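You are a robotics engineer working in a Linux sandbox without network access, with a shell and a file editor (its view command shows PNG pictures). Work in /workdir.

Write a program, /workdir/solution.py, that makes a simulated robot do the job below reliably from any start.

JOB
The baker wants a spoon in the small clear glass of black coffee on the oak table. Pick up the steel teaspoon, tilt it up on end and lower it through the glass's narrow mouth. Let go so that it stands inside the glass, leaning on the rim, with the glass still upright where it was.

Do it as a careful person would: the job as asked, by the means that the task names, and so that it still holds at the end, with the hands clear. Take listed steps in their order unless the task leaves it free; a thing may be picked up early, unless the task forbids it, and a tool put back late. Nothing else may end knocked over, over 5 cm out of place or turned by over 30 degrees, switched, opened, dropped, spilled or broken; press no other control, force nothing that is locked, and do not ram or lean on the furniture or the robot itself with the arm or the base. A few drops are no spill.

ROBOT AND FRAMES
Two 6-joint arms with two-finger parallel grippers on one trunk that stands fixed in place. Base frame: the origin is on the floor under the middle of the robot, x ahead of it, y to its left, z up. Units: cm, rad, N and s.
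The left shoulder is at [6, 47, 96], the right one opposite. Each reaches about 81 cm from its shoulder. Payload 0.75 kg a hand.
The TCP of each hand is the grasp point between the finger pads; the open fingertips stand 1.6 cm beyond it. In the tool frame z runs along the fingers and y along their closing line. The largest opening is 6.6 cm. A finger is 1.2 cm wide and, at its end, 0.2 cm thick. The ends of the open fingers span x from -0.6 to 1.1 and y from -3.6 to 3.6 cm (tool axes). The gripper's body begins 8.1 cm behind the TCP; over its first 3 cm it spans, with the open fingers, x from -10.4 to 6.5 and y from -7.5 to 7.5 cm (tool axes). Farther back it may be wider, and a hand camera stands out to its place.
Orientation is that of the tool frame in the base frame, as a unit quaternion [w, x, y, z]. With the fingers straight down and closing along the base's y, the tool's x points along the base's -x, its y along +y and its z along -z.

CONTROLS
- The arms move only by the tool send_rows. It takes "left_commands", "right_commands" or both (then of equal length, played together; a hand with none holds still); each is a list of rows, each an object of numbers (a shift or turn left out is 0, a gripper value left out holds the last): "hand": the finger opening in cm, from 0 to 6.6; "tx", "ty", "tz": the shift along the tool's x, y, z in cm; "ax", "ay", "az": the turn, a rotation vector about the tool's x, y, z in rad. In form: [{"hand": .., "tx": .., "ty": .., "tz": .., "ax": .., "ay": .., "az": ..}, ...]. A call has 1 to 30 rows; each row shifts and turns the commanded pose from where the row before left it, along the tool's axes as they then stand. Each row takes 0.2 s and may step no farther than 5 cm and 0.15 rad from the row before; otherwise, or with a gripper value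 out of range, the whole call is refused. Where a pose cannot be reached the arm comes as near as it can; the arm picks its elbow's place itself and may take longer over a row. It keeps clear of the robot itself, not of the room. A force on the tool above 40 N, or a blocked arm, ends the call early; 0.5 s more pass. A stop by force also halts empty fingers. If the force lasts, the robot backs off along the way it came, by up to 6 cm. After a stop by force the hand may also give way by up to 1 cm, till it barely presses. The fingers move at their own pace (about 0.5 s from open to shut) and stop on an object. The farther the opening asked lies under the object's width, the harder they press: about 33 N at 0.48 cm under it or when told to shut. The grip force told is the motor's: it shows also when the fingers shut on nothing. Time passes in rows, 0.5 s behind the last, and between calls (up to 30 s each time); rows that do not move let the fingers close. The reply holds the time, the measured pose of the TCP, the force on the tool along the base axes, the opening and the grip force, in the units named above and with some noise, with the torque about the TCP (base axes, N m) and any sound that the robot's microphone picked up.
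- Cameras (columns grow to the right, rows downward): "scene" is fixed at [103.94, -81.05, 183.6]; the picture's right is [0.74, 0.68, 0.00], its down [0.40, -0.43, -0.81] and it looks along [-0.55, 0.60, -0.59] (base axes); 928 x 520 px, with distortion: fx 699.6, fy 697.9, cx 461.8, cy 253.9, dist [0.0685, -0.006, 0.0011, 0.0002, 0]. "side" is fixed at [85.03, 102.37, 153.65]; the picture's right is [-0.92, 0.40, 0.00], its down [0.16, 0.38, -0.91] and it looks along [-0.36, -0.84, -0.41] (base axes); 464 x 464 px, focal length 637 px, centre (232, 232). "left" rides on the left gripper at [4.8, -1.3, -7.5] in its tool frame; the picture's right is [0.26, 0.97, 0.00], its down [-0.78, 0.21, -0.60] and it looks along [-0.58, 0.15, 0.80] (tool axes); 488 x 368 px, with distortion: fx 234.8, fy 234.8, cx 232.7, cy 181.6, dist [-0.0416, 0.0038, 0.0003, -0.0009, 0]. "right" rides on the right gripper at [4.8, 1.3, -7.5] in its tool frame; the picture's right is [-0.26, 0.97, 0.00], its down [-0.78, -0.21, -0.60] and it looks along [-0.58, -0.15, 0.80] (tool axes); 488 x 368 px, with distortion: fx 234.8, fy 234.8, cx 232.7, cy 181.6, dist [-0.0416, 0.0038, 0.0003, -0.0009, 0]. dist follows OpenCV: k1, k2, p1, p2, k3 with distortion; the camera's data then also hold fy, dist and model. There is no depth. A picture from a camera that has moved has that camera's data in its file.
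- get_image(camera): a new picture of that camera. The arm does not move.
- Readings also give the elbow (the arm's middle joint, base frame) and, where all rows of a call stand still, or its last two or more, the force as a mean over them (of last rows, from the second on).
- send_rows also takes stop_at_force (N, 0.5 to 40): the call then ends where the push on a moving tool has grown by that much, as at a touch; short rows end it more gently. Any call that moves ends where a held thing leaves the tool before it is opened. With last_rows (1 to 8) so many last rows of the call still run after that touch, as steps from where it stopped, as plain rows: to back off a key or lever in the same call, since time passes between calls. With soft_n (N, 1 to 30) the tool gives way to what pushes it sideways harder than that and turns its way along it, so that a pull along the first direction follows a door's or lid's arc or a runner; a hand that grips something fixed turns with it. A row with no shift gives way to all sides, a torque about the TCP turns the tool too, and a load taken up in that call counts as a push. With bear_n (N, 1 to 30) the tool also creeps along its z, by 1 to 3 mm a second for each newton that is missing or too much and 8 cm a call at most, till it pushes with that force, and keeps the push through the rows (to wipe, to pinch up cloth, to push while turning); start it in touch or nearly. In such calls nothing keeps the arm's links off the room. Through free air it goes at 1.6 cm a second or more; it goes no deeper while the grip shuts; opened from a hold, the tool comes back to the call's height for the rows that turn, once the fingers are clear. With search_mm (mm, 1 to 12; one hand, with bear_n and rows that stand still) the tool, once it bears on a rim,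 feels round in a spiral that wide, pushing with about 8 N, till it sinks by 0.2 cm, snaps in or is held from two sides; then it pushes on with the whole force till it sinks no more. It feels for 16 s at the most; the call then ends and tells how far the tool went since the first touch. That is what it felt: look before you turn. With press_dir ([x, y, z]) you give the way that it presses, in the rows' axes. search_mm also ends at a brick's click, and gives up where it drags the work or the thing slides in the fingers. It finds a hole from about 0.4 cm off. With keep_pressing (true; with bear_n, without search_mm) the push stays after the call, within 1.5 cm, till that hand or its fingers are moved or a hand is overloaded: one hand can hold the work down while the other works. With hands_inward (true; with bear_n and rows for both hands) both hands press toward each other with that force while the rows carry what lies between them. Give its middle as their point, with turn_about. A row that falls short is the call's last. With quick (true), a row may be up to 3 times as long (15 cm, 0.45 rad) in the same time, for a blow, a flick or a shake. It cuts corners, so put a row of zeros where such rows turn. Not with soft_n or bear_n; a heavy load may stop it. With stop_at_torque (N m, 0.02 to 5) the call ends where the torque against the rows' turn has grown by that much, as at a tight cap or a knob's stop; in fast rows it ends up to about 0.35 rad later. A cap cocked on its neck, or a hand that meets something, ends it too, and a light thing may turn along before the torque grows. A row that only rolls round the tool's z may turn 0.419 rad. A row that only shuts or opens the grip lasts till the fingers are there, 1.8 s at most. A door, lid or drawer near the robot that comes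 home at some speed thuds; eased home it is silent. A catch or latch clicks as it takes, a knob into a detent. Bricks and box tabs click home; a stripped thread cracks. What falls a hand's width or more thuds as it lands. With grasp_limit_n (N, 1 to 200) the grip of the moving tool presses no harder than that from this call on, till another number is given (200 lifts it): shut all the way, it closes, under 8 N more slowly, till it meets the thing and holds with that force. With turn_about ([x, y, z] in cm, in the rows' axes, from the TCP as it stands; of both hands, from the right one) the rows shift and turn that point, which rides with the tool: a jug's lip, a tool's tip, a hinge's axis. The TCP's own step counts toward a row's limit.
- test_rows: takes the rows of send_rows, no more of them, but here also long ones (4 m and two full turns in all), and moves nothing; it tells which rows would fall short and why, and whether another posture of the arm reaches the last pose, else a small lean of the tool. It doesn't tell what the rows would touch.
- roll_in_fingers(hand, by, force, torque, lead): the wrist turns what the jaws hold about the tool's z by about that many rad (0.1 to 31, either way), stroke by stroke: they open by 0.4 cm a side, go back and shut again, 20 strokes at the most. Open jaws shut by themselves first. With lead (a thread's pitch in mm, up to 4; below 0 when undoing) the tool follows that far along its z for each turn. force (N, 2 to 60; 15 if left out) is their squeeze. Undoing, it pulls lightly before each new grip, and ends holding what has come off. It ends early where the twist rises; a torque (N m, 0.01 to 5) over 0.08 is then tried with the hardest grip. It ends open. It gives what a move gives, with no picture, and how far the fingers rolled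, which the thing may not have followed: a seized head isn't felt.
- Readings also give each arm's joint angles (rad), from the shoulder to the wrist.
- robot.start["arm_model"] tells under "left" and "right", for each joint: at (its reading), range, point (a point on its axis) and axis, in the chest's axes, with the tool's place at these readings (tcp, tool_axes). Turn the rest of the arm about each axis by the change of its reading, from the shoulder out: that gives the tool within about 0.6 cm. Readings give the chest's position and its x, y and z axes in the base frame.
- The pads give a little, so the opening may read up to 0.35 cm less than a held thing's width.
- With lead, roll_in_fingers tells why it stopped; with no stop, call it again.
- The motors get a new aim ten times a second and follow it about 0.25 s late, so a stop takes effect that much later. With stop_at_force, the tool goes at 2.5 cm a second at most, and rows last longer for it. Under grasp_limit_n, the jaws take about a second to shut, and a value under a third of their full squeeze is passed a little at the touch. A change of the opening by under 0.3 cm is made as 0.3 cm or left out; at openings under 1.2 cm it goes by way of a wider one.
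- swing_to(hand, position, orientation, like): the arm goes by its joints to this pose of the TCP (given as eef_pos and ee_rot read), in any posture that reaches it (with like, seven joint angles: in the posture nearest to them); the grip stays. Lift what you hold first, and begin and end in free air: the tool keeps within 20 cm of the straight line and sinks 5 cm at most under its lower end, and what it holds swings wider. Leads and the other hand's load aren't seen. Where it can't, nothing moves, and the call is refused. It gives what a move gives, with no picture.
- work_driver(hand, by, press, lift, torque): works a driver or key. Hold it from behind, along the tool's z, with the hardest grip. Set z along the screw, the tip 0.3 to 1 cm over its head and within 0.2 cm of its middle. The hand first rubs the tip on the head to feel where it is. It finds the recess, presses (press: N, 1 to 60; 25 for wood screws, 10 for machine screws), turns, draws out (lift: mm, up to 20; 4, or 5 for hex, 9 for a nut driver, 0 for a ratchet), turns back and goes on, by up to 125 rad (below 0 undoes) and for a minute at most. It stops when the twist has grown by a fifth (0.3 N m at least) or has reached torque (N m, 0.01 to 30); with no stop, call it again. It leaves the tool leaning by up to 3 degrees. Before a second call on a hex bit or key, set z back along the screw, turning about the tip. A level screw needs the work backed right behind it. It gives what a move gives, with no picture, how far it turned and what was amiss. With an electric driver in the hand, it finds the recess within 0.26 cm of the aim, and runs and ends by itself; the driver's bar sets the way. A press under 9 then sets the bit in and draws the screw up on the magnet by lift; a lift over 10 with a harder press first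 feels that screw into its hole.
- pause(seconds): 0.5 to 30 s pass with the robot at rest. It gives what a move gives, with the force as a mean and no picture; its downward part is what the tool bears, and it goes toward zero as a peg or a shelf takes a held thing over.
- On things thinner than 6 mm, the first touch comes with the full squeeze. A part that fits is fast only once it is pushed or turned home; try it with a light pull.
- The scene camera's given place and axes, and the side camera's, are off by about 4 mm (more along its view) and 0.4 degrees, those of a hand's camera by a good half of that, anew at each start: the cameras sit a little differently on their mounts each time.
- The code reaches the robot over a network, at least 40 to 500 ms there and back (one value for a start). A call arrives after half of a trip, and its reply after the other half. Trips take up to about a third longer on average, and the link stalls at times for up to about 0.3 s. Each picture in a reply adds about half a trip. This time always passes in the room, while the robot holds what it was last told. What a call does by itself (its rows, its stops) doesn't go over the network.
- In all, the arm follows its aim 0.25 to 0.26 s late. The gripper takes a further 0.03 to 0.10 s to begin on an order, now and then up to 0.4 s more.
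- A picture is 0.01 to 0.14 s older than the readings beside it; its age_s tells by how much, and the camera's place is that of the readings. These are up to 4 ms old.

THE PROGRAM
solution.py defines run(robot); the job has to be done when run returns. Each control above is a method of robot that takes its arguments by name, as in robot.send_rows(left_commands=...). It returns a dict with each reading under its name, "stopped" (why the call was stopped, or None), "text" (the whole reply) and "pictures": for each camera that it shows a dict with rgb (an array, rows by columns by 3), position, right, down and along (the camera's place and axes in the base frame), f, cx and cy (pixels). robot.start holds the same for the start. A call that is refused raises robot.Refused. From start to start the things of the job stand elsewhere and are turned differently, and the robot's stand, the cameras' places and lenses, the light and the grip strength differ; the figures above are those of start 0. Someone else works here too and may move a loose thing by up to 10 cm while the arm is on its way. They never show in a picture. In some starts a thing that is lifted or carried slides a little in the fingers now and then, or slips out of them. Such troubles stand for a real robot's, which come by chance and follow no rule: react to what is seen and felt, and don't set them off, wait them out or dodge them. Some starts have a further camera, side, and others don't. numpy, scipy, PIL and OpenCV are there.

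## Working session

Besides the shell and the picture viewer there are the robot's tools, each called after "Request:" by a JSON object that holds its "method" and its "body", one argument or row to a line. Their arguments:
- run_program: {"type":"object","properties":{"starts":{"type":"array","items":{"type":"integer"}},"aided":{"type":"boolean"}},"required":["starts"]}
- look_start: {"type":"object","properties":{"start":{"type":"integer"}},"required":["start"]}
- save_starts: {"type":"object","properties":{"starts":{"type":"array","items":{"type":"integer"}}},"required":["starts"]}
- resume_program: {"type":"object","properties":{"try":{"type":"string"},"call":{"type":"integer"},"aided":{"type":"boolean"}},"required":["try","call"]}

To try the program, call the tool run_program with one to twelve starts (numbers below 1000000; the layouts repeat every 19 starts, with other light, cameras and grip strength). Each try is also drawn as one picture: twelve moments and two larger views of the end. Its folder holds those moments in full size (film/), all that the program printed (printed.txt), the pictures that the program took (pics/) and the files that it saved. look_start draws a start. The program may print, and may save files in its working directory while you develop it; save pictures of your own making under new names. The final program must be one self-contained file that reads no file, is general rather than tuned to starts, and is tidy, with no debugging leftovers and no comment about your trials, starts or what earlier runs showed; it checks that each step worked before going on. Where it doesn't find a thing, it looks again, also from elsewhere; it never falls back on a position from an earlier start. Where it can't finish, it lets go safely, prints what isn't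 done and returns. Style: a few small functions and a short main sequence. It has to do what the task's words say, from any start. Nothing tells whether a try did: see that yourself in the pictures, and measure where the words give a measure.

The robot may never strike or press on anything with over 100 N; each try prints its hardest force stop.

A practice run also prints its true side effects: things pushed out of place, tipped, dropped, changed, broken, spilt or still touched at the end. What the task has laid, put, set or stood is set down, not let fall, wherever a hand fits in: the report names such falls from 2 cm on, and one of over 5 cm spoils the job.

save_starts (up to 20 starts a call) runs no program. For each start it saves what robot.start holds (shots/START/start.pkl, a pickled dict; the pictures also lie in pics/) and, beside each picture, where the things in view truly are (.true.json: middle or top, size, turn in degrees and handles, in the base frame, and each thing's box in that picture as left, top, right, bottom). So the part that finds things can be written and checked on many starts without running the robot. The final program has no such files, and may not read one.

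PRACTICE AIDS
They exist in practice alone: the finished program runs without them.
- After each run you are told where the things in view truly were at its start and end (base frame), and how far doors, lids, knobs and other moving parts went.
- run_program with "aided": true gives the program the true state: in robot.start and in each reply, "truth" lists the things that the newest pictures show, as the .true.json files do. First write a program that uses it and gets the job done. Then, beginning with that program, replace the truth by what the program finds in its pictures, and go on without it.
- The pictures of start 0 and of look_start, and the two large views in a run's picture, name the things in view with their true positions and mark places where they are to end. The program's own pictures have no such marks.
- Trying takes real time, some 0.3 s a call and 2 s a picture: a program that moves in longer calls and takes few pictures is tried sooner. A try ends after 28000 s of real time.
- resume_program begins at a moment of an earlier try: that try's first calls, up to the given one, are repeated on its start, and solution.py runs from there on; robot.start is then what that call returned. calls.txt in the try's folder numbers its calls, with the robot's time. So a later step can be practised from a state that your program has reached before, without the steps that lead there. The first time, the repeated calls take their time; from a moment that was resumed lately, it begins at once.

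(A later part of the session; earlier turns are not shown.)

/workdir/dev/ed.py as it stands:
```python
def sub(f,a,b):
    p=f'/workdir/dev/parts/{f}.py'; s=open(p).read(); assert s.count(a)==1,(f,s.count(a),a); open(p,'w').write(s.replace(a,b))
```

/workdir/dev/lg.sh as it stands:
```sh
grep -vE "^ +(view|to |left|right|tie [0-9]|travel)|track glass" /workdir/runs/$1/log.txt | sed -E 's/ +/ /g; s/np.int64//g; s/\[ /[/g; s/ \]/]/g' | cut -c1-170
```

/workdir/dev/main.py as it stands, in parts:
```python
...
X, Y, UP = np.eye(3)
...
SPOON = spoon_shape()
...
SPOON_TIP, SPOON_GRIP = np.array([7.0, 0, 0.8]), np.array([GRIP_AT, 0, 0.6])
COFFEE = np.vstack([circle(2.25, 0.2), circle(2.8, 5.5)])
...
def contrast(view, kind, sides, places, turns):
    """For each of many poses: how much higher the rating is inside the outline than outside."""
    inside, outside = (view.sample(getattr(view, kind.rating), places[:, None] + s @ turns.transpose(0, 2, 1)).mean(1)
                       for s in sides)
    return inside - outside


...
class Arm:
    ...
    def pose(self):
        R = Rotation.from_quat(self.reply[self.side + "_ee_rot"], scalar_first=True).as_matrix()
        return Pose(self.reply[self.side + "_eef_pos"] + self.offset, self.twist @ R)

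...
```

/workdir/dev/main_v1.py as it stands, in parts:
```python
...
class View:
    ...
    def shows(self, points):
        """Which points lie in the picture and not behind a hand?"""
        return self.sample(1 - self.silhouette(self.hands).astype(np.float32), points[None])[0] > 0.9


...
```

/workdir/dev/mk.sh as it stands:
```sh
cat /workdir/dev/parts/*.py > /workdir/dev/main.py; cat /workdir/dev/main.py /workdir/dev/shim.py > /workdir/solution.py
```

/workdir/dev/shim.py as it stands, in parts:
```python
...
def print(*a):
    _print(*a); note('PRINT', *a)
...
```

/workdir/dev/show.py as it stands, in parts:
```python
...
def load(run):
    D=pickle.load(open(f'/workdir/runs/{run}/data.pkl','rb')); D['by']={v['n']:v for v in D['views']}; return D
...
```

```bash
cd /workdir; ls -la /tmp/R*.pkl; python /tmp/t.py; cat > /tmp/u.py <<'E'
import pickle,numpy as np
np.set_printoptions(precision=2,suppress=True,linewidth=200)
R=pickle.load(open('/tmp/R0.pkl','rb'))+pickle.load(open('/tmp/R1.pkl','rb'))
for r in sorted([r for r in R if r['d']>4 and r['inside']>0],key=lambda r:-r['sc'])[:15]: print(r['run'],r['ns'],r['p'],'%.2f in %.1f d %.1f up %.1f'%(r['sc'],r['inside'],r['d'],r['up']),r['two'].ravel())
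E
python /tmp/u.py
```

```text
-rw-r--r-- 1 agent agent 71405 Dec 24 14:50 /tmp/R0.pkl
-rw-r--r-- 1 agent agent 68836 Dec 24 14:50 /tmp/R1.pkl
sc 82 true [0.   0.25 0.28 0.28 0.29 0.33 0.34 0.34 0.35 0.35 0.35 0.35 0.35 0.35] false [0.3  0.31 0.31 0.31 0.32 0.33 0.33 0.33 0.33 0.33 0.34 0.37 0.38 0.4 ] margin [-0.2  -0.04 -0.02 -0.    0.04  0.05  0.06  0.07]
s2 82 true [0.   0.16 0.21 0.22 0.22 0.22 0.24 0.24 0.24 0.26 0.26 0.26 0.26 0.27] false [0.19 0.19 0.19 0.19 0.2  0.2  0.2  0.22 0.22 0.22 0.23 0.23 0.31 0.37] margin [-0.18 -0.01  0.02  0.04  0.05  0.08  0.08  0.09]
009_start3 [5, 6] [67.8  20.92 90.87] 0.37 0.37 in 12.5 [0.45 0.05 0.08]
013_start21 [25, 26] [ 78.02 -13.64  90.1 ] 0.33 0.31 in -9.7 [0.6  0.3  0.25]
013_start21 [25, 26] [ 78.36 -14.44  91.49] 0.32 0.24 in -10.4 [0.55 0.31 0.22]
013_start22 [5, 6] [65.23 19.02 90.46] 0.23 0.23 in 17.5 [0.56 0.18 0.22 0.26 0.12 0.13]
010_start18 [5, 6] [ 80.44 -14.81  90.01] 0.29 0.23 in -2.1 [0.83 0.6  0.45]
010_start18 [5, 6] [ 79.7  -15.6   91.53] 0.26 0.23 in -2.2 [0.82 0.6  0.57]
013_start8 [5, 6] [77.85 -7.6  91.41] 0.27 0.22 in 0.5 [0.52 0.29 0.22]
014_start8 [5, 6] [77.85 -7.6  91.41] 0.27 0.22 in 0.5 [0.52 0.29 0.22]
010_start18 [5, 6] [ 73.15 -22.18  90.  ] 0.25 0.22 in -3.0 [0.6  0.32 0.38]
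013_start21 [35, 36] [ 78.32 -14.47  91.45] 0.33 0.22 in -10.3 [0.59 0.37 0.19]
013_start23 [5, 6] [ 79.94 -20.06  91.49] 0.24 0.20 in -1.2 [0.55 0.36 0.22 0.27 0.01 0.04]
013_start21 [5, 6] [ 78.07 -13.65  90.05] 0.22 0.20 in -9.7 [0.83 0.7  0.71 0.53 0.27 0.24]
inside of true [4.08 4.1  4.42 4.48 4.5  4.51 4.52 4.61 4.82 4.86]

('009_start14', 15) 18 1 0.29 0.21 [0.48 0.07 0.21 0.39 0.25 0.06]
('009_start8', 15) 13 1 0.25 0.22 [0.43 0.14 0.18 0.42 0.13 0.24]
NONE ('010_start17', 15) [(array([65.05, 28.51, 90.2 ]), np.float64(9.3), 159, 0.2, 18), (array([64.98, 28.55, 91.5 ]), np.float64(9.3), 159, 0.17, 18), (array([74.4 , 56.47, 90.02]), np.float64(37.9), 5, 0.16, 18)]
('010_start8', 15) 13 1 0.27 0.16 [0.59 0.38 0.13 0.43 0.12 0.32]
('013_start12', 35) 13 1 0.36 0.24 [0.62 0.1  0.46 0.65 0.3  0.33]
('013_start17', 25) 18 1 0.34 0.22 [0.47 0.35 0.07 0.64 0.09 0.33]
('013_start2', 35) 18 1 0.39 0.24 [0.43 0.31 0.06 0.7  0.06 0.34]
('010_start13', 15) 13 1 0.33 0.24 [0.66 0.13 0.41 0.51 0.28 0.19]
('013_start17', 15) 18 1 0.28 0.22 [0.49 0.34 0.1  0.49 0.19 0.18]
1 0 true [0.   0.16 0.21 0.22 0.22 0.22 0.24 0.24] false [0.22 0.22 0.23 0.23 0.31 0.37] margin [-0.18 -0.01  0.02  0.04  0.05  0.08]
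1 0.5 true [0.   0.1  0.14 0.15 0.15 0.16 0.18 0.18] false [0.15 0.15 0.16 0.17 0.18 0.34] margin [-0.1  -0.04  0.03  0.04  0.04  0.09]
1 1 true [0.   0.04 0.04 0.08 0.08 0.08 0.1  0.11] false [0.11 0.11 0.12 0.13 0.16 0.32] margin [-0.06 -0.05 -0.02 -0.02  0.    0.05]
0.5 1 true [0.   0.19 0.21 0.22 0.24 0.25 0.26 0.28] false [0.21 0.21 0.27 0.27 0.3  0.36] margin [-0.11 -0.01  0.02  0.03  0.03  0.05]
0.75 0.75 true [0.   0.16 0.17 0.19 0.19 0.21 0.22 0.24] false [0.17 0.17 0.17 0.17 0.19 0.35] margin [-0.11 -0.    0.07  0.08  0.08  0.12]
1.3 0 true [0.   0.06 0.12 0.12 0.14 0.14 0.14 0.14] false [0.14 0.15 0.18 0.18 0.22 0.34] margin [-0.12 -0.06 -0.01  0.01  0.01  0.02]
013_start8 [25, 26] [26.88 15.49 91.4 ] 0.40 in 0.2 d 29.6 up -0.9 [0.92 0.14 1.  ]
014_start8 [15, 16] [30.75 19.51 91.45] 0.38 in 0.1 d 25.7 up -1.0 [0.93 0.13 1.  ]
009_start3 [5, 6] [67.8  20.92 90.87] 0.37 in 12.5 d 9.7 up -0.1 [0.45 0.05 0.08]
010_start18 [15, 16] [74.94 55.45 91.43] 0.34 in 0.7 d 45.9 up -1.0 [0.81 0.77 0.23]
010_start18 [25, 26] [75.03 55.66 91.45] 0.33 in 0.6 d 48.0 up -1.0 [0.8  0.75 0.22]
010_start10 [15, 16] [70.08 29.61 91.13] 0.33 in 13.9 d 16.7 up -0.6 [0.88 0.78 0.16 0.01 0.01 0.01]
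010_start18 [5, 6] [74.78 55.41 91.43] 0.32 in 0.6 d 46.3 up -1.0 [0.79 0.78 0.13]
013_start23 [5, 6] [45.75 -9.69 91.63] 0.31 in 0.4 d 30.2 up -1.0 [0.87 0.2  0.93]
013_start23 [25, 26] [ 58.95 -23.41  91.36] 0.31 in 0.5 d 38.9 up -0.9 [0.79 0.77 0.27]
009_start9 [5, 6] [56.07 18.24 90.05] 0.30 in 8.1 d 5.7 up 0.9 [0.66 0.23 0.48 0.37 0.17 0.12]
010_start15 [5, 6] [53.75 16.06 90.46] 0.29 in 16.3 d 9.9 up 0.5 [0.92 0.2  0.96 0.01 0.01 0.  ]
013_start23 [15, 16] [ 58.6  -22.97  91.4 ] 0.29 in 0.5 d 38.2 up -0.9 [0.75 0.7  0.25]
010_start13 [25, 26] [71.33 33.73 90.39] 0.28 in 17.4 d 18.7 up 0.7 [0.9  0.26 0.95 0.01 0.   0.  ]
010_start15 [5, 6] [53.2  16.19 91.21] 0.28 in 15.8 d 10.4 up -0.7 [0.92 0.9  0.15 0.01 0.01 0.01]
013_start12 [35, 36] [61.01  3.93 90.66] 0.27 in 18.9 d 18.4 up 0.4 [0.86 0.95 0.19 0.   0.   0.  ]
```

View /workdir/start0/pics/000_scene.png

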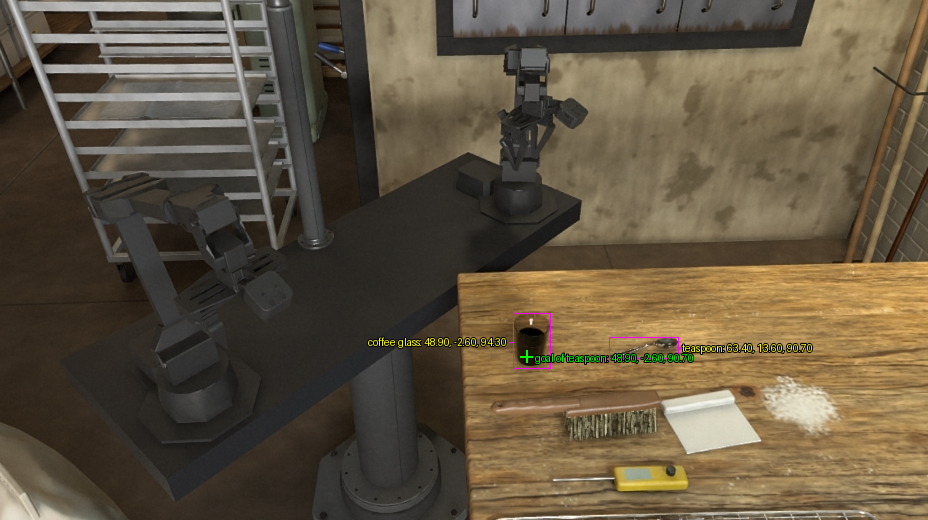

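```bash
cd /workdir; python - <<'E'
import sys; sys.path.insert(0,'dev')
from ed import sub
sub('1_shapes','''# What is looked for: its outline, the rating by which its pixels stand out, how far it is apt to be
# shifted along its axes and turned about them round the pivot, and the least contrast that it shows.
Kind = namedtuple("Kind", "name shape rating spread pivot least")
GLASS = Kind("glass", [COFFEE], "dark", np.array([.8, .8, 0, 0, 0, 0]), np.zeros(3), 0.25)
LYING = Kind("spoon", SPOON, "odd", np.array([.5, .4, 0, .25, 0, .05]), 2 * X + 0.9 * UP, 0.24)
HELD = Kind("held spoon", SPOON, "new", np.array([.7, .5, .5, .3, .1, .1]), SPOON_GRIP, 0.25)
''','''# What is looked for: its outline, the rating by which its pixels stand out, the weight of that rating outside the
# outline, how far it is apt to be shifted along its axes and turned about them round the pivot, and its least contrast.
Kind = namedtuple("Kind", "name shape rating against spread pivot least")
GLASS = Kind("glass", [COFFEE], "dark", 1.0, np.array([.8, .8, 0, 0, 0, 0]), np.zeros(3), 0.25)
LYING = Kind("spoon", SPOON, "odd", 1.5, np.array([.5, .4, 0, .15, 0, .05]), 2 * X + 0.9 * UP, 0.16)
HELD = Kind("held spoon", SPOON, "new", 1.0, np.array([.7, .5, .5, .3, .1, .1]), SPOON_GRIP, 0.25)
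''')
sub('2_seeing','    return inside - outside\n','    return inside - kind.against * outside\n')
E
sh dev/mk.sh; cat dev/show.py | head -40; (time python dev/t16.py 0) 2>&1 | tail -4 & (python dev/t16.py 1 2>&1 | tail -3); wait; python /tmp/t.py | head -32
```

```text
# show.py RUN COLS SCALE n n n ... : views by number, with hand silhouettes
import pickle,sys,numpy as np,cv2
from PIL import Image
sys.path.insert(0,'/workdir')
import solution as S
def load(run):
    D=pickle.load(open(f'/workdir/runs/{run}/data.pkl','rb')); D['by']={v['n']:v for v in D['views']}; return D
def view(D,n):
    v=D['by'][n]; V=S.View(D['pics'][n]); V.pose=S.Pose(*v['pose'])
    return V.behind([S.place(S.Pose(*a[0]),p) for side,a in v['arms'].items() for p in S.hand_shape(a[1])[:2 if side==v['camera'] else None]])
if __name__=='__main__':
    cols,sc=int(sys.argv[1]),float(sys.argv[2]); t=[]
    for a in sys.argv[3:]:
        if '_' in a: D=load(a); continue
        V=view(D,int(a)); im=V.rgb.astype(np.uint8).copy()
        cv2.drawContours(im,cv2.findContours((V.open<.5).astype(np.uint8),cv2.RETR_LIST,cv2.CHAIN_APPROX_NONE)[0],-1,(0,255,255),1)
        k=min(488*sc/im.shape[1],368*sc/im.shape[0]); im=cv2.resize(im,None,fx=k,fy=k,interpolation=cv2.INTER_AREA)
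        c=np.zeros((int(368*sc)+1,int(488*sc)+1,3),np.uint8); c[:im.shape[0],:im.shape[1]]=im; cv2.putText(c,a,(3,16),0,.6,(255,255,0)); t.append(c)
    t+=[t[0]*0]*(-len(t)%cols)
    Image.fromarray(np.vstack([np.hstack(t[i:i+cols]) for i in range(0,len(t),cols)])).save('/tmp/a.png')

real	2m38.315s
user	2m28.119s
sys	0m1.980s
sc 81 true [0.   0.   0.15 0.17 0.18 0.2  0.21 0.21 0.21 0.23 0.24 0.25 0.26 0.26] false [0.15 0.15 0.16 0.16 0.16 0.17 0.18 0.18 0.19 0.19 0.19 0.2  0.21 0.25] margin [-0.21 -0.13  0.    0.06  0.09  0.1   0.12  0.12]
s2 81 true [0.   0.   0.18 0.2  0.21 0.21 0.22 0.23 0.24 0.25 0.25 0.25 0.26 0.26] false [0.15 0.15 0.16 0.17 0.17 0.18 0.18 0.19 0.2  0.21 0.22 0.22 0.26 0.3 ] margin [-0.26 -0.13  0.05  0.05  0.1   0.1   0.11  0.13]
010_start0 [15, 16] [ 73.01 -13.09  91.42] 0.25 0.30 in 6.7 [0.41 0.11 0.11]
013_start21 [25, 26] [ 77.59 -13.79  91.46] 0.15 0.26 in -9.4 [0.44 0.18 0.16]
010_start0 [15, 16] [ 73.43 -14.29  90.15] 0.20 0.23 in 5.5 [0.37 0.09 0.14]
013_start12 [5, 6] [65.9  21.45 91.18] 0.18 0.22 in 17.5 [0.31 0.09 0.07]
010_start12 [5, 6] [65.9  21.45 91.18] 0.18 0.22 in 17.5 [0.31 0.09 0.07]
013_start21 [25, 26] [ 77.52 -12.51  90.03] 0.21 0.22 in -8.7 [0.43 0.11 0.21]
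010_start2 [35, 36] [63.91 21.6  91.53] 0.19 0.21 in 19.1 [0.6  0.26 0.13 0.24 0.16 0.04]
013_start21 [25, 26] [72.58 22.16 90.01] 0.17 0.21 in 11.1 [0.35 0.13 0.13 0.47 0.27 0.15]
013_start21 [25, 26] [72.41 22.84 90.  ] 0.15 0.21 in 10.6 [0.34 0.13 0.13]
013_start25 [15, 16] [73.67 -9.3  90.04] 0.16 0.20 in 10.7 [0.67 0.16 0.29 0.12 0.1  0.09]
013_start12 [5, 6] [67.24 19.55 90.25] 0.18 0.20 in 17.3 [0.29 0.09 0.07]
010_start12 [5, 6] [67.24 19.55 90.25] 0.18 0.20 in 17.3 [0.29 0.09 0.07]
inside of true [4.11 4.11 4.42 4.47 4.59 4.64 4.84 4.84 6.96 6.98]

('009_start14', 15) 18 1 0.21 0.20 [0.48 0.1  0.18 0.38 0.28 0.02]
('009_start8', 15) 13 1 0.18 0.23 [0.44 0.16 0.19 0.43 0.1  0.22]
NONE ('010_start18', 25) [(array([59.55, 15.23, 90.02]), np.float64(8.9), 176, 0.13, 5)]
('010_start8', 15) 13 1 0.14 0.18 [0.6  0.36 0.14 0.43 0.12 0.31]
('013_start1', 15) 18 1 0.27 0.24 [0.51 0.47 0.08 0.71 0.14 0.28]
('013_start12', 35) 13 1 0.20 0.22 [0.59 0.06 0.49 0.67 0.28 0.34]
('013_start17', 25) 18 1 0.21 0.21 [0.44 0.37 0.06 0.67 0.14 0.32]
('013_start17', 15) 18 1 0.17 0.21 [0.46 0.32 0.08 0.49 0.22 0.16]
NONE ('013_start21', 25) [(array([ 77.52, -12.51,  90.03]), np.float64(35.4), 12, 0.21, 18), (array([72.58, 22.16, 90.01]), np.float64(8.8), 174, 0.17, 18), (array([56.72, 19.74, 90.03]), np.float64(7.3), 169, 0.16, 18)]
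1 0 true [0.   0.   0.18 0.2  0.21 0.21 0.22 0.23] false [0.2  0.21 0.22 0.22 0.26 0.3 ] margin [-0.26 -0.13  0.05  0.05  0.1   0.1 ]
1 0.5 true [0.   0.   0.12 0.13 0.15 0.16 0.17 0.17] false [0.16 0.17 0.18 0.19 0.19 0.24] margin [-0.18 -0.09 -0.    0.04  0.05  0.07]
1 1 true [0.   0.   0.05 0.06 0.08 0.09 0.09 0.11] false [0.14 0.14 0.15 0.15 0.16 0.19] margin [-0.12 -0.05 -0.05 -0.03 -0.02 -0.01]
0.5 1 true [0.   0.   0.21 0.22 0.22 0.25 0.25 0.26] false [0.19 0.2  0.2  0.22 0.24 0.24] margin [-0.22 -0.13  0.09  0.11  0.13  0.14]
0.75 0.75 true [0.   0.   0.17 0.18 0.19 0.19 0.21 0.22] false [0.18 0.19 0.19 0.2  0.2  0.24] margin [-0.2  -0.11  0.05  0.09  0.09  0.09]
1.3 0 true [0.   0.   0.08 0.09 0.1  0.12 0.13 0.13] false [0.15 0.16 0.2  0.2  0.21 0.26] margin [-0.21 -0.08 -0.04 -0.01  0.01  0.02]
```

```bash
cd /workdir; python dev/show.py 2 1.3 010_start18 25 26 013_start21 25 26 010_start0 15 16
```

```text
(no output)
```

View /tmp/a.png

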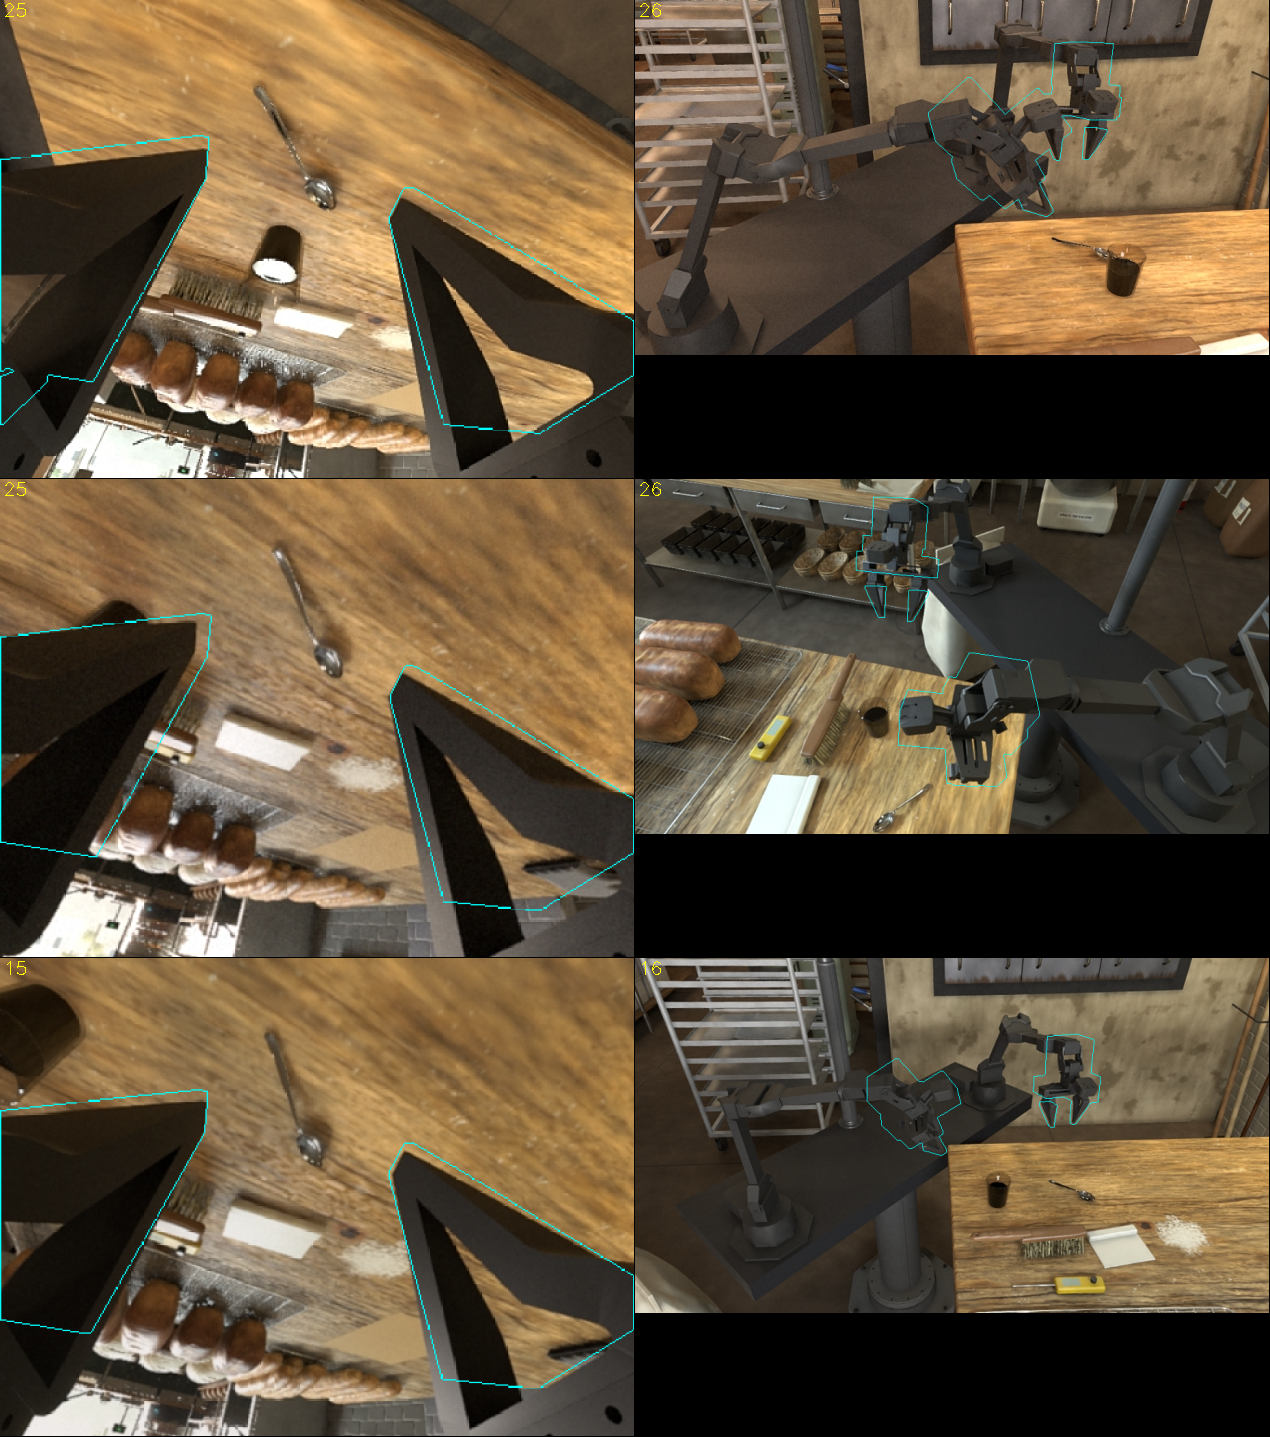

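```bash
cd /workdir; python - <<'E'
import sys; sys.path.insert(0,'dev')
from ed import sub
sub('2_seeing','    return inside - kind.against * outside\n','    return inside - against * outside\n')
sub('2_seeing','def contrast(view, kind, sides, places, turns):','def contrast(view, kind, sides, places, turns, against=1.0):')
sub('2_seeing','    return pose, scores[order[0]]\n','    return pose, np.mean([contrast(view, kind, sides, pose.p[None], pose.R[None], kind.against) for view, sides in seen])\n')
E
sh dev/mk.sh; (time python dev/t16.py 0) 2>&1 | tail -4 & (python dev/t16.py 1 2>&1 | tail -3); wait; python /tmp/t.py | head -28; python /tmp/u.py
```

```text
real	2m17.107s
user	2m13.829s
sys	0m1.790s
sc 81 true [0.16 0.16 0.18 0.2  0.21 0.21 0.22 0.22 0.23 0.25 0.25 0.25 0.25 0.26] false [0.15 0.15 0.15 0.15 0.16 0.16 0.16 0.16 0.17 0.17 0.18 0.2  0.22 0.22] margin [0.02 0.09 0.09 0.13 0.13 0.13 0.14 0.14]
s2 81 true [0.17 0.19 0.2  0.21 0.24 0.25 0.26 0.26 0.26 0.26 0.27 0.27 0.27 0.28] false [0.16 0.16 0.17 0.17 0.18 0.18 0.19 0.2  0.21 0.21 0.22 0.23 0.23 0.29] margin [0.02 0.06 0.11 0.12 0.13 0.13 0.14 0.16]
013_start21 [25, 26] [ 78.07 -13.63  90.04] 0.22 0.29 in -9.7 [0.53 0.2  0.23]
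013_start8 [5, 6] [77.94 -7.65 91.41] 0.13 0.23 in 0.4 [0.52 0.29 0.23]
014_start8 [5, 6] [77.94 -7.65 91.41] 0.13 0.23 in 0.4 [0.52 0.29 0.23]
013_start23 [5, 6] [ 79.88 -20.11  91.49] 0.14 0.22 in -1.2 [0.54 0.35 0.27 0.28 0.02 0.04]
013_start21 [35, 36] [ 78.37 -14.41  91.48] 0.16 0.21 in -10.4 [0.57 0.35 0.22]
009_start1 [25, 26] [49.92 12.56 91.31] 0.13 0.21 in 17.0 [0.54 0.26 0.17 0.31 0.16 0.18]
009_start9 [5, 6] [56.03 18.16 90.02] 0.15 0.20 in 8.1 [0.69 0.25 0.49 0.37 0.16 0.1 ]
013_start21 [25, 26] [ 78.2  -14.47  91.51] 0.17 0.20 in -10.2 [0.53 0.33 0.17]
013_start25 [15, 16] [ 72.85 -16.06  90.01] 0.22 0.19 in 6.9 [0.33 0.06 0.14]
013_start8 [15, 16] [76.78 20.53 90.11] 0.16 0.18 in 11.8 [0.34 0.16 0.15]
010_start2 [35, 36] [62.41 23.32 91.51] 0.18 0.18 in 17.5 [0.52 0.18 0.17 0.2  0.17 0.03]
013_start22 [5, 6] [65.03 19.07 90.33] 0.15 0.17 in 17.3 [0.49 0.13 0.2  0.2  0.06 0.15]
inside of true [4.06 4.12 4.47 4.5  4.51 4.59 4.86 4.87 6.99 7.01]

('009_start14', 15) 18 1 0.21 0.20 [0.47 0.09 0.19 0.37 0.25 0.04]
('009_start8', 15) 13 1 0.16 0.24 [0.42 0.17 0.18 0.45 0.11 0.21]
('010_start8', 15) 13 1 0.16 0.17 [0.61 0.38 0.14 0.44 0.14 0.33]
('013_start17', 25) 18 1 0.21 0.21 [0.44 0.36 0.05 0.66 0.15 0.33]
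('013_start17', 15) 18 1 0.17 0.19 [0.47 0.36 0.09 0.5  0.2  0.23]
1 0 true [0.17 0.19 0.2  0.21 0.24 0.25 0.26 0.26] false [0.21 0.21 0.22 0.23 0.23 0.29] margin [0.02 0.06 0.11 0.12 0.13 0.13]
1 0.5 true [0.1  0.13 0.16 0.16 0.17 0.17 0.18 0.19] false [0.14 0.14 0.14 0.15 0.16 0.19] margin [0.04 0.07 0.07 0.1  0.13 0.14]
1 1 true [0.03 0.06 0.07 0.1  0.1  0.11 0.11 0.11] false [0.11 0.12 0.12 0.12 0.13 0.13] margin [0.02 0.04 0.08 0.1  0.11 0.11]
0.5 1 true [0.2  0.2  0.21 0.25 0.25 0.26 0.28 0.28] false [0.17 0.17 0.19 0.2  0.21 0.3 ] margin [0.01 0.12 0.13 0.14 0.15 0.19]
0.75 0.75 true [0.15 0.17 0.18 0.2  0.21 0.22 0.22 0.24] false [0.15 0.15 0.15 0.16 0.18 0.2 ] margin [0.08 0.11 0.11 0.13 0.15 0.16]
1.3 0 true [0.06 0.1  0.11 0.13 0.14 0.14 0.16 0.16] false [0.14 0.14 0.15 0.15 0.16 0.22] margin [0.   0.   0.04 0.06 0.11 0.12]
013_start25 [15, 16] [ 72.85 -16.06  90.01] 0.22 in 6.9 d 34.3 up 0.9 [0.33 0.06 0.14]
010_start15 [5, 6] [53.08 16.23 91.35] 0.20 in 15.7 d 10.5 up -0.8 [0.9  0.8  0.28 0.01 0.   0.01]
010_start2 [35, 36] [62.41 23.32 91.51] 0.18 in 17.5 d 9.4 up -1.0 [0.52 0.18 0.17 0.2  0.17 0.03]
009_start3 [5, 6] [66.8  21.34 91.15] 0.17 in 13.5 d 8.7 up -0.7 [0.33 0.17 0.11 0.22 0.04 0.07]
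010_start0 [5, 6] [76.97 18.62 91.5 ] 0.17 in 22.7 d 14.4 up -1.0 [0.19 0.03 0.04]
013_start24 [15, 16] [43.91 16.8  90.  ] 0.16 in 11.1 d 9.4 up 1.0 [0.38 0.24 0.07 0.36 0.13 0.18]
010_start15 [5, 6] [53.93 15.97 90.27] 0.16 in 16.5 d 9.8 up 0.7 [0.91 0.23 0.98 0.01 0.01 0.01]
010_start0 [35, 36] [79.14 22.18 91.37] 0.16 in 20.5 d 21.5 up -0.9 [0.28 0.07 0.03 0.17 0.03 0.13]
013_start8 [15, 16] [76.78 20.53 90.11] 0.16 in 11.8 d 24.8 up 0.9 [0.34 0.16 0.15]
013_start22 [5, 6] [65.03 19.07 90.33] 0.15 in 17.3 d 7.5 up 0.7 [0.49 0.13 0.2  0.2  0.06 0.15]
013_start20 [15, 16] [81.46 24.02 90.04] 0.15 in 3.8 d 25.9 up 1.0 [0.15 0.02 0.03]
009_start9 [5, 6] [56.03 18.16 90.02] 0.15 in 8.1 d 5.7 up 1.0 [0.69 0.25 0.49 0.37 0.16 0.1 ]
013_start20 [15, 16] [81.72 25.38 91.49] 0.15 in 3.8 d 26.5 up -0.9 [0.23 0.06 0.04]
010_start0 [5, 6] [76.79 17.69 90.04] 0.15 in 22.9 d 14.0 up 1.0 [0.2  0.04 0.05]
010_start0 [35, 36] [78.43 21.29 90.11] 0.15 in 21.2 d 20.6 up 0.9 [0.27 0.04 0.07 0.19 0.09 0.04]
```

```bash
cd /workdir; grep -h "PRINT Setback" runs/01[034]*/log.txt | sort | uniq -c; grep -E "track spoon" runs/01[034]*/log.txt | awk '{print $NF, $1}' | sort -n | head -12; sh dev/lg.sh 013_start8 | head -60
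```

```text
      1 PRINT Setback: the hand cannot come down on the spoon as planned.
      1 PRINT Setback: the left arm was stopped: stopped in row 4 (left hand): the force on the tool passed its limit at 40 N (the readings are from after the stop); the commanded pose is now the measured one.
      1 PRINT Setback: the left arm was stopped: stopped in row 5 (left hand): the force on the tool passed its limit at 40 N (the readings are from after the stop); the commanded pose is now the measured one.
     12 PRINT Setback: the spoon is not where it was.
     15 PRINT Setback: the spoon slipped out of the fingers.
-0.0 runs/013_start17/log.txt:
0.0 runs/013_start22/log.txt:
0.0 runs/013_start24/log.txt:
0.0 runs/013_start8/log.txt:
0.01 runs/010_start13/log.txt:
0.01 runs/013_start13/log.txt:
0.01 runs/013_start21/log.txt:
0.01 runs/013_start8/log.txt:
0.02 runs/013_start23/log.txt:
0.06 runs/013_start25/log.txt:
0.07 runs/013_start2/log.txt:
0.24 runs/013_start8/log.txt:
 TRUTH teaspoon [57.6, 12.7, 90.7] 134.0 0 [90.0, 91.4]
 TRUTH coffee glass [44.9, 0.5, 94.3] 106.0 0 [90.0, 98.5]
find glass [43.8 1.02 90.] 0.0 1.0 0.51 5
find spoon [56.63 13.33 90.] 133.99 1.0 0.46 22
slide to [57.41 13.1 91.91] [11.86 -13.52 150.69]
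straddle [1. -15. 0. 0. 1.]
 track spoon [-0. 0. 0.] [0. 0. -0.15] 0.38
 TRUTH teaspoon [56.6, 7.5, 90.7] 136.0 13 [89.7, 91.8]
 track spoon [0.06 0.14 0.] [0. 0. -0.66] 0.01
PRINT Setback: the spoon is not where it was.
find glass [43.74 1. 90.] 0.0 1.0 0.54 13
find spoon [55.67 8.08 90.] 137.61 1.0 0.33 20
slide to [53.92 7.32 91.91] [6.45 1.27 -146.64]
straddle [1. -25. 15. 0. 1.]
 track spoon [-0.31 0.32 0.] [0. 0. -0.9] 0.28
 track spoon [0.06 -0.12 0.] [0. 0. -0.] 0.31
down [0.11 -0.01 0.45] [-0.1 0.38 -0.24]
 TRUTH teaspoon [56.8, 8.1, 90.7] 148.0 13 [89.7, 91.8]
find glass [43.73 1. 90.] 0.0 1.0 0.54 14
find spoon [27.35 15.93 90.] 38.72 1.0 0.38 26
straddle [-2.8 12. 0. 0. 1.]
 track spoon [-0.78 0.44 0.] [0. 0. 5.1] 0.24
PRINT Setback: the spoon is not where it was.
find glass [43.74 1.01 90.] 0.0 1.0 0.54 11
find spoon [55.35 9.04 91.47] 150.01 -1.0 0.34 20
slide to [53.54 12.17 91.59] [-25.2 8.29 -147.91]
straddle [-2.8 -30. 5. 0. -1.]
 track spoon [0. 0. 0.] [0. 0. 0.] 0.0
PRINT Setback: the spoon is not where it was.
find glass [43.73 1.01 90.] 0.0 1.0 0.53 14
find spoon [55.74 8.82 90.] 149.25 1.0 0.33 24
slide to [55.69 8.91 91.5] [3.48 8.99 -150.08]
straddle [1. -20. 5. 0. -1.]
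 track spoon [0.05 0.01 0.] [0. 0. -0.08] 0.46
 track spoon [0.04 -0.15 0.] [0. 0. -1.03] 0.43
down [-0.04 -0.01 0.09] [0.08 -0.01 -0.21]
 TRUTH teaspoon [56.4, 8.5, 90.7] -66.0 13 [89.7, 91.8]
find glass [43.73 1.01 90.] 0.0 1.0 0.53 14
find spoon [55.36 9.15 90.] -63.8 1.0 0.36 26
straddle [-2.8 17. 0. 0. 1.]
 track spoon [-0.08 0.08 0.] [0. 0. -0.89] 0.35
 track spoon [0.12 -0.08 0.] [0. 0. 0.44] 0.33
down [0.16 -0.15 0.15] [-0.02 -0.49 -0.03]
pinched 0.6
 TRUTH teaspoon [55.9, 8.6, 103.0] -74.0 80 [100.6, 105.3]
 TRUTH teaspoon [55.9, 8.5, 103.0] -74.0 80 [100.7, 105.3]
find glass [43.73 1. 90.] 0.0 1.0 0.53 15
 TRUTH teaspoon [45.4, 2.1, 115.9] 97.0 96 [108.8, 122.9]
 TRUTH teaspoon [45.4, 2.0, 115.9] 96.0 96 [108.8, 122.9]
 TRUTH teaspoon [45.8, 0.4, 108.6] 108.0 100 [101.5, 115.7]
load 0.63 grip by [0.21 0.2 0.2] tip by [0.31 0.56 0.2] [-85.72 1.67 -3.53]
 TRUTH teaspoon [45.6, 0.0, 106.6] 116.0 98 [99.5, 113.7]
load 0.55 grip by [-0.17 -0.15 -0.01] tip by [0.15 0.43 -0.05] [-87.89 3.69 -3.99]
entry [43.58 1. 100.66] tip z 91.05 room 1.2
 TRUTH teaspoon [45.5, -0.3, 97.7] 124.0 96 [90.6, 104.8]
 TRUTH teaspoon [45.7, 1.7, 96.4] -129.0 61 [90.0, 102.9]
find glass [43.67 0.99 90.] 0.0 1.0 0.41 12
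streak 1.25
PRINT The spoon stands in the glass.
```

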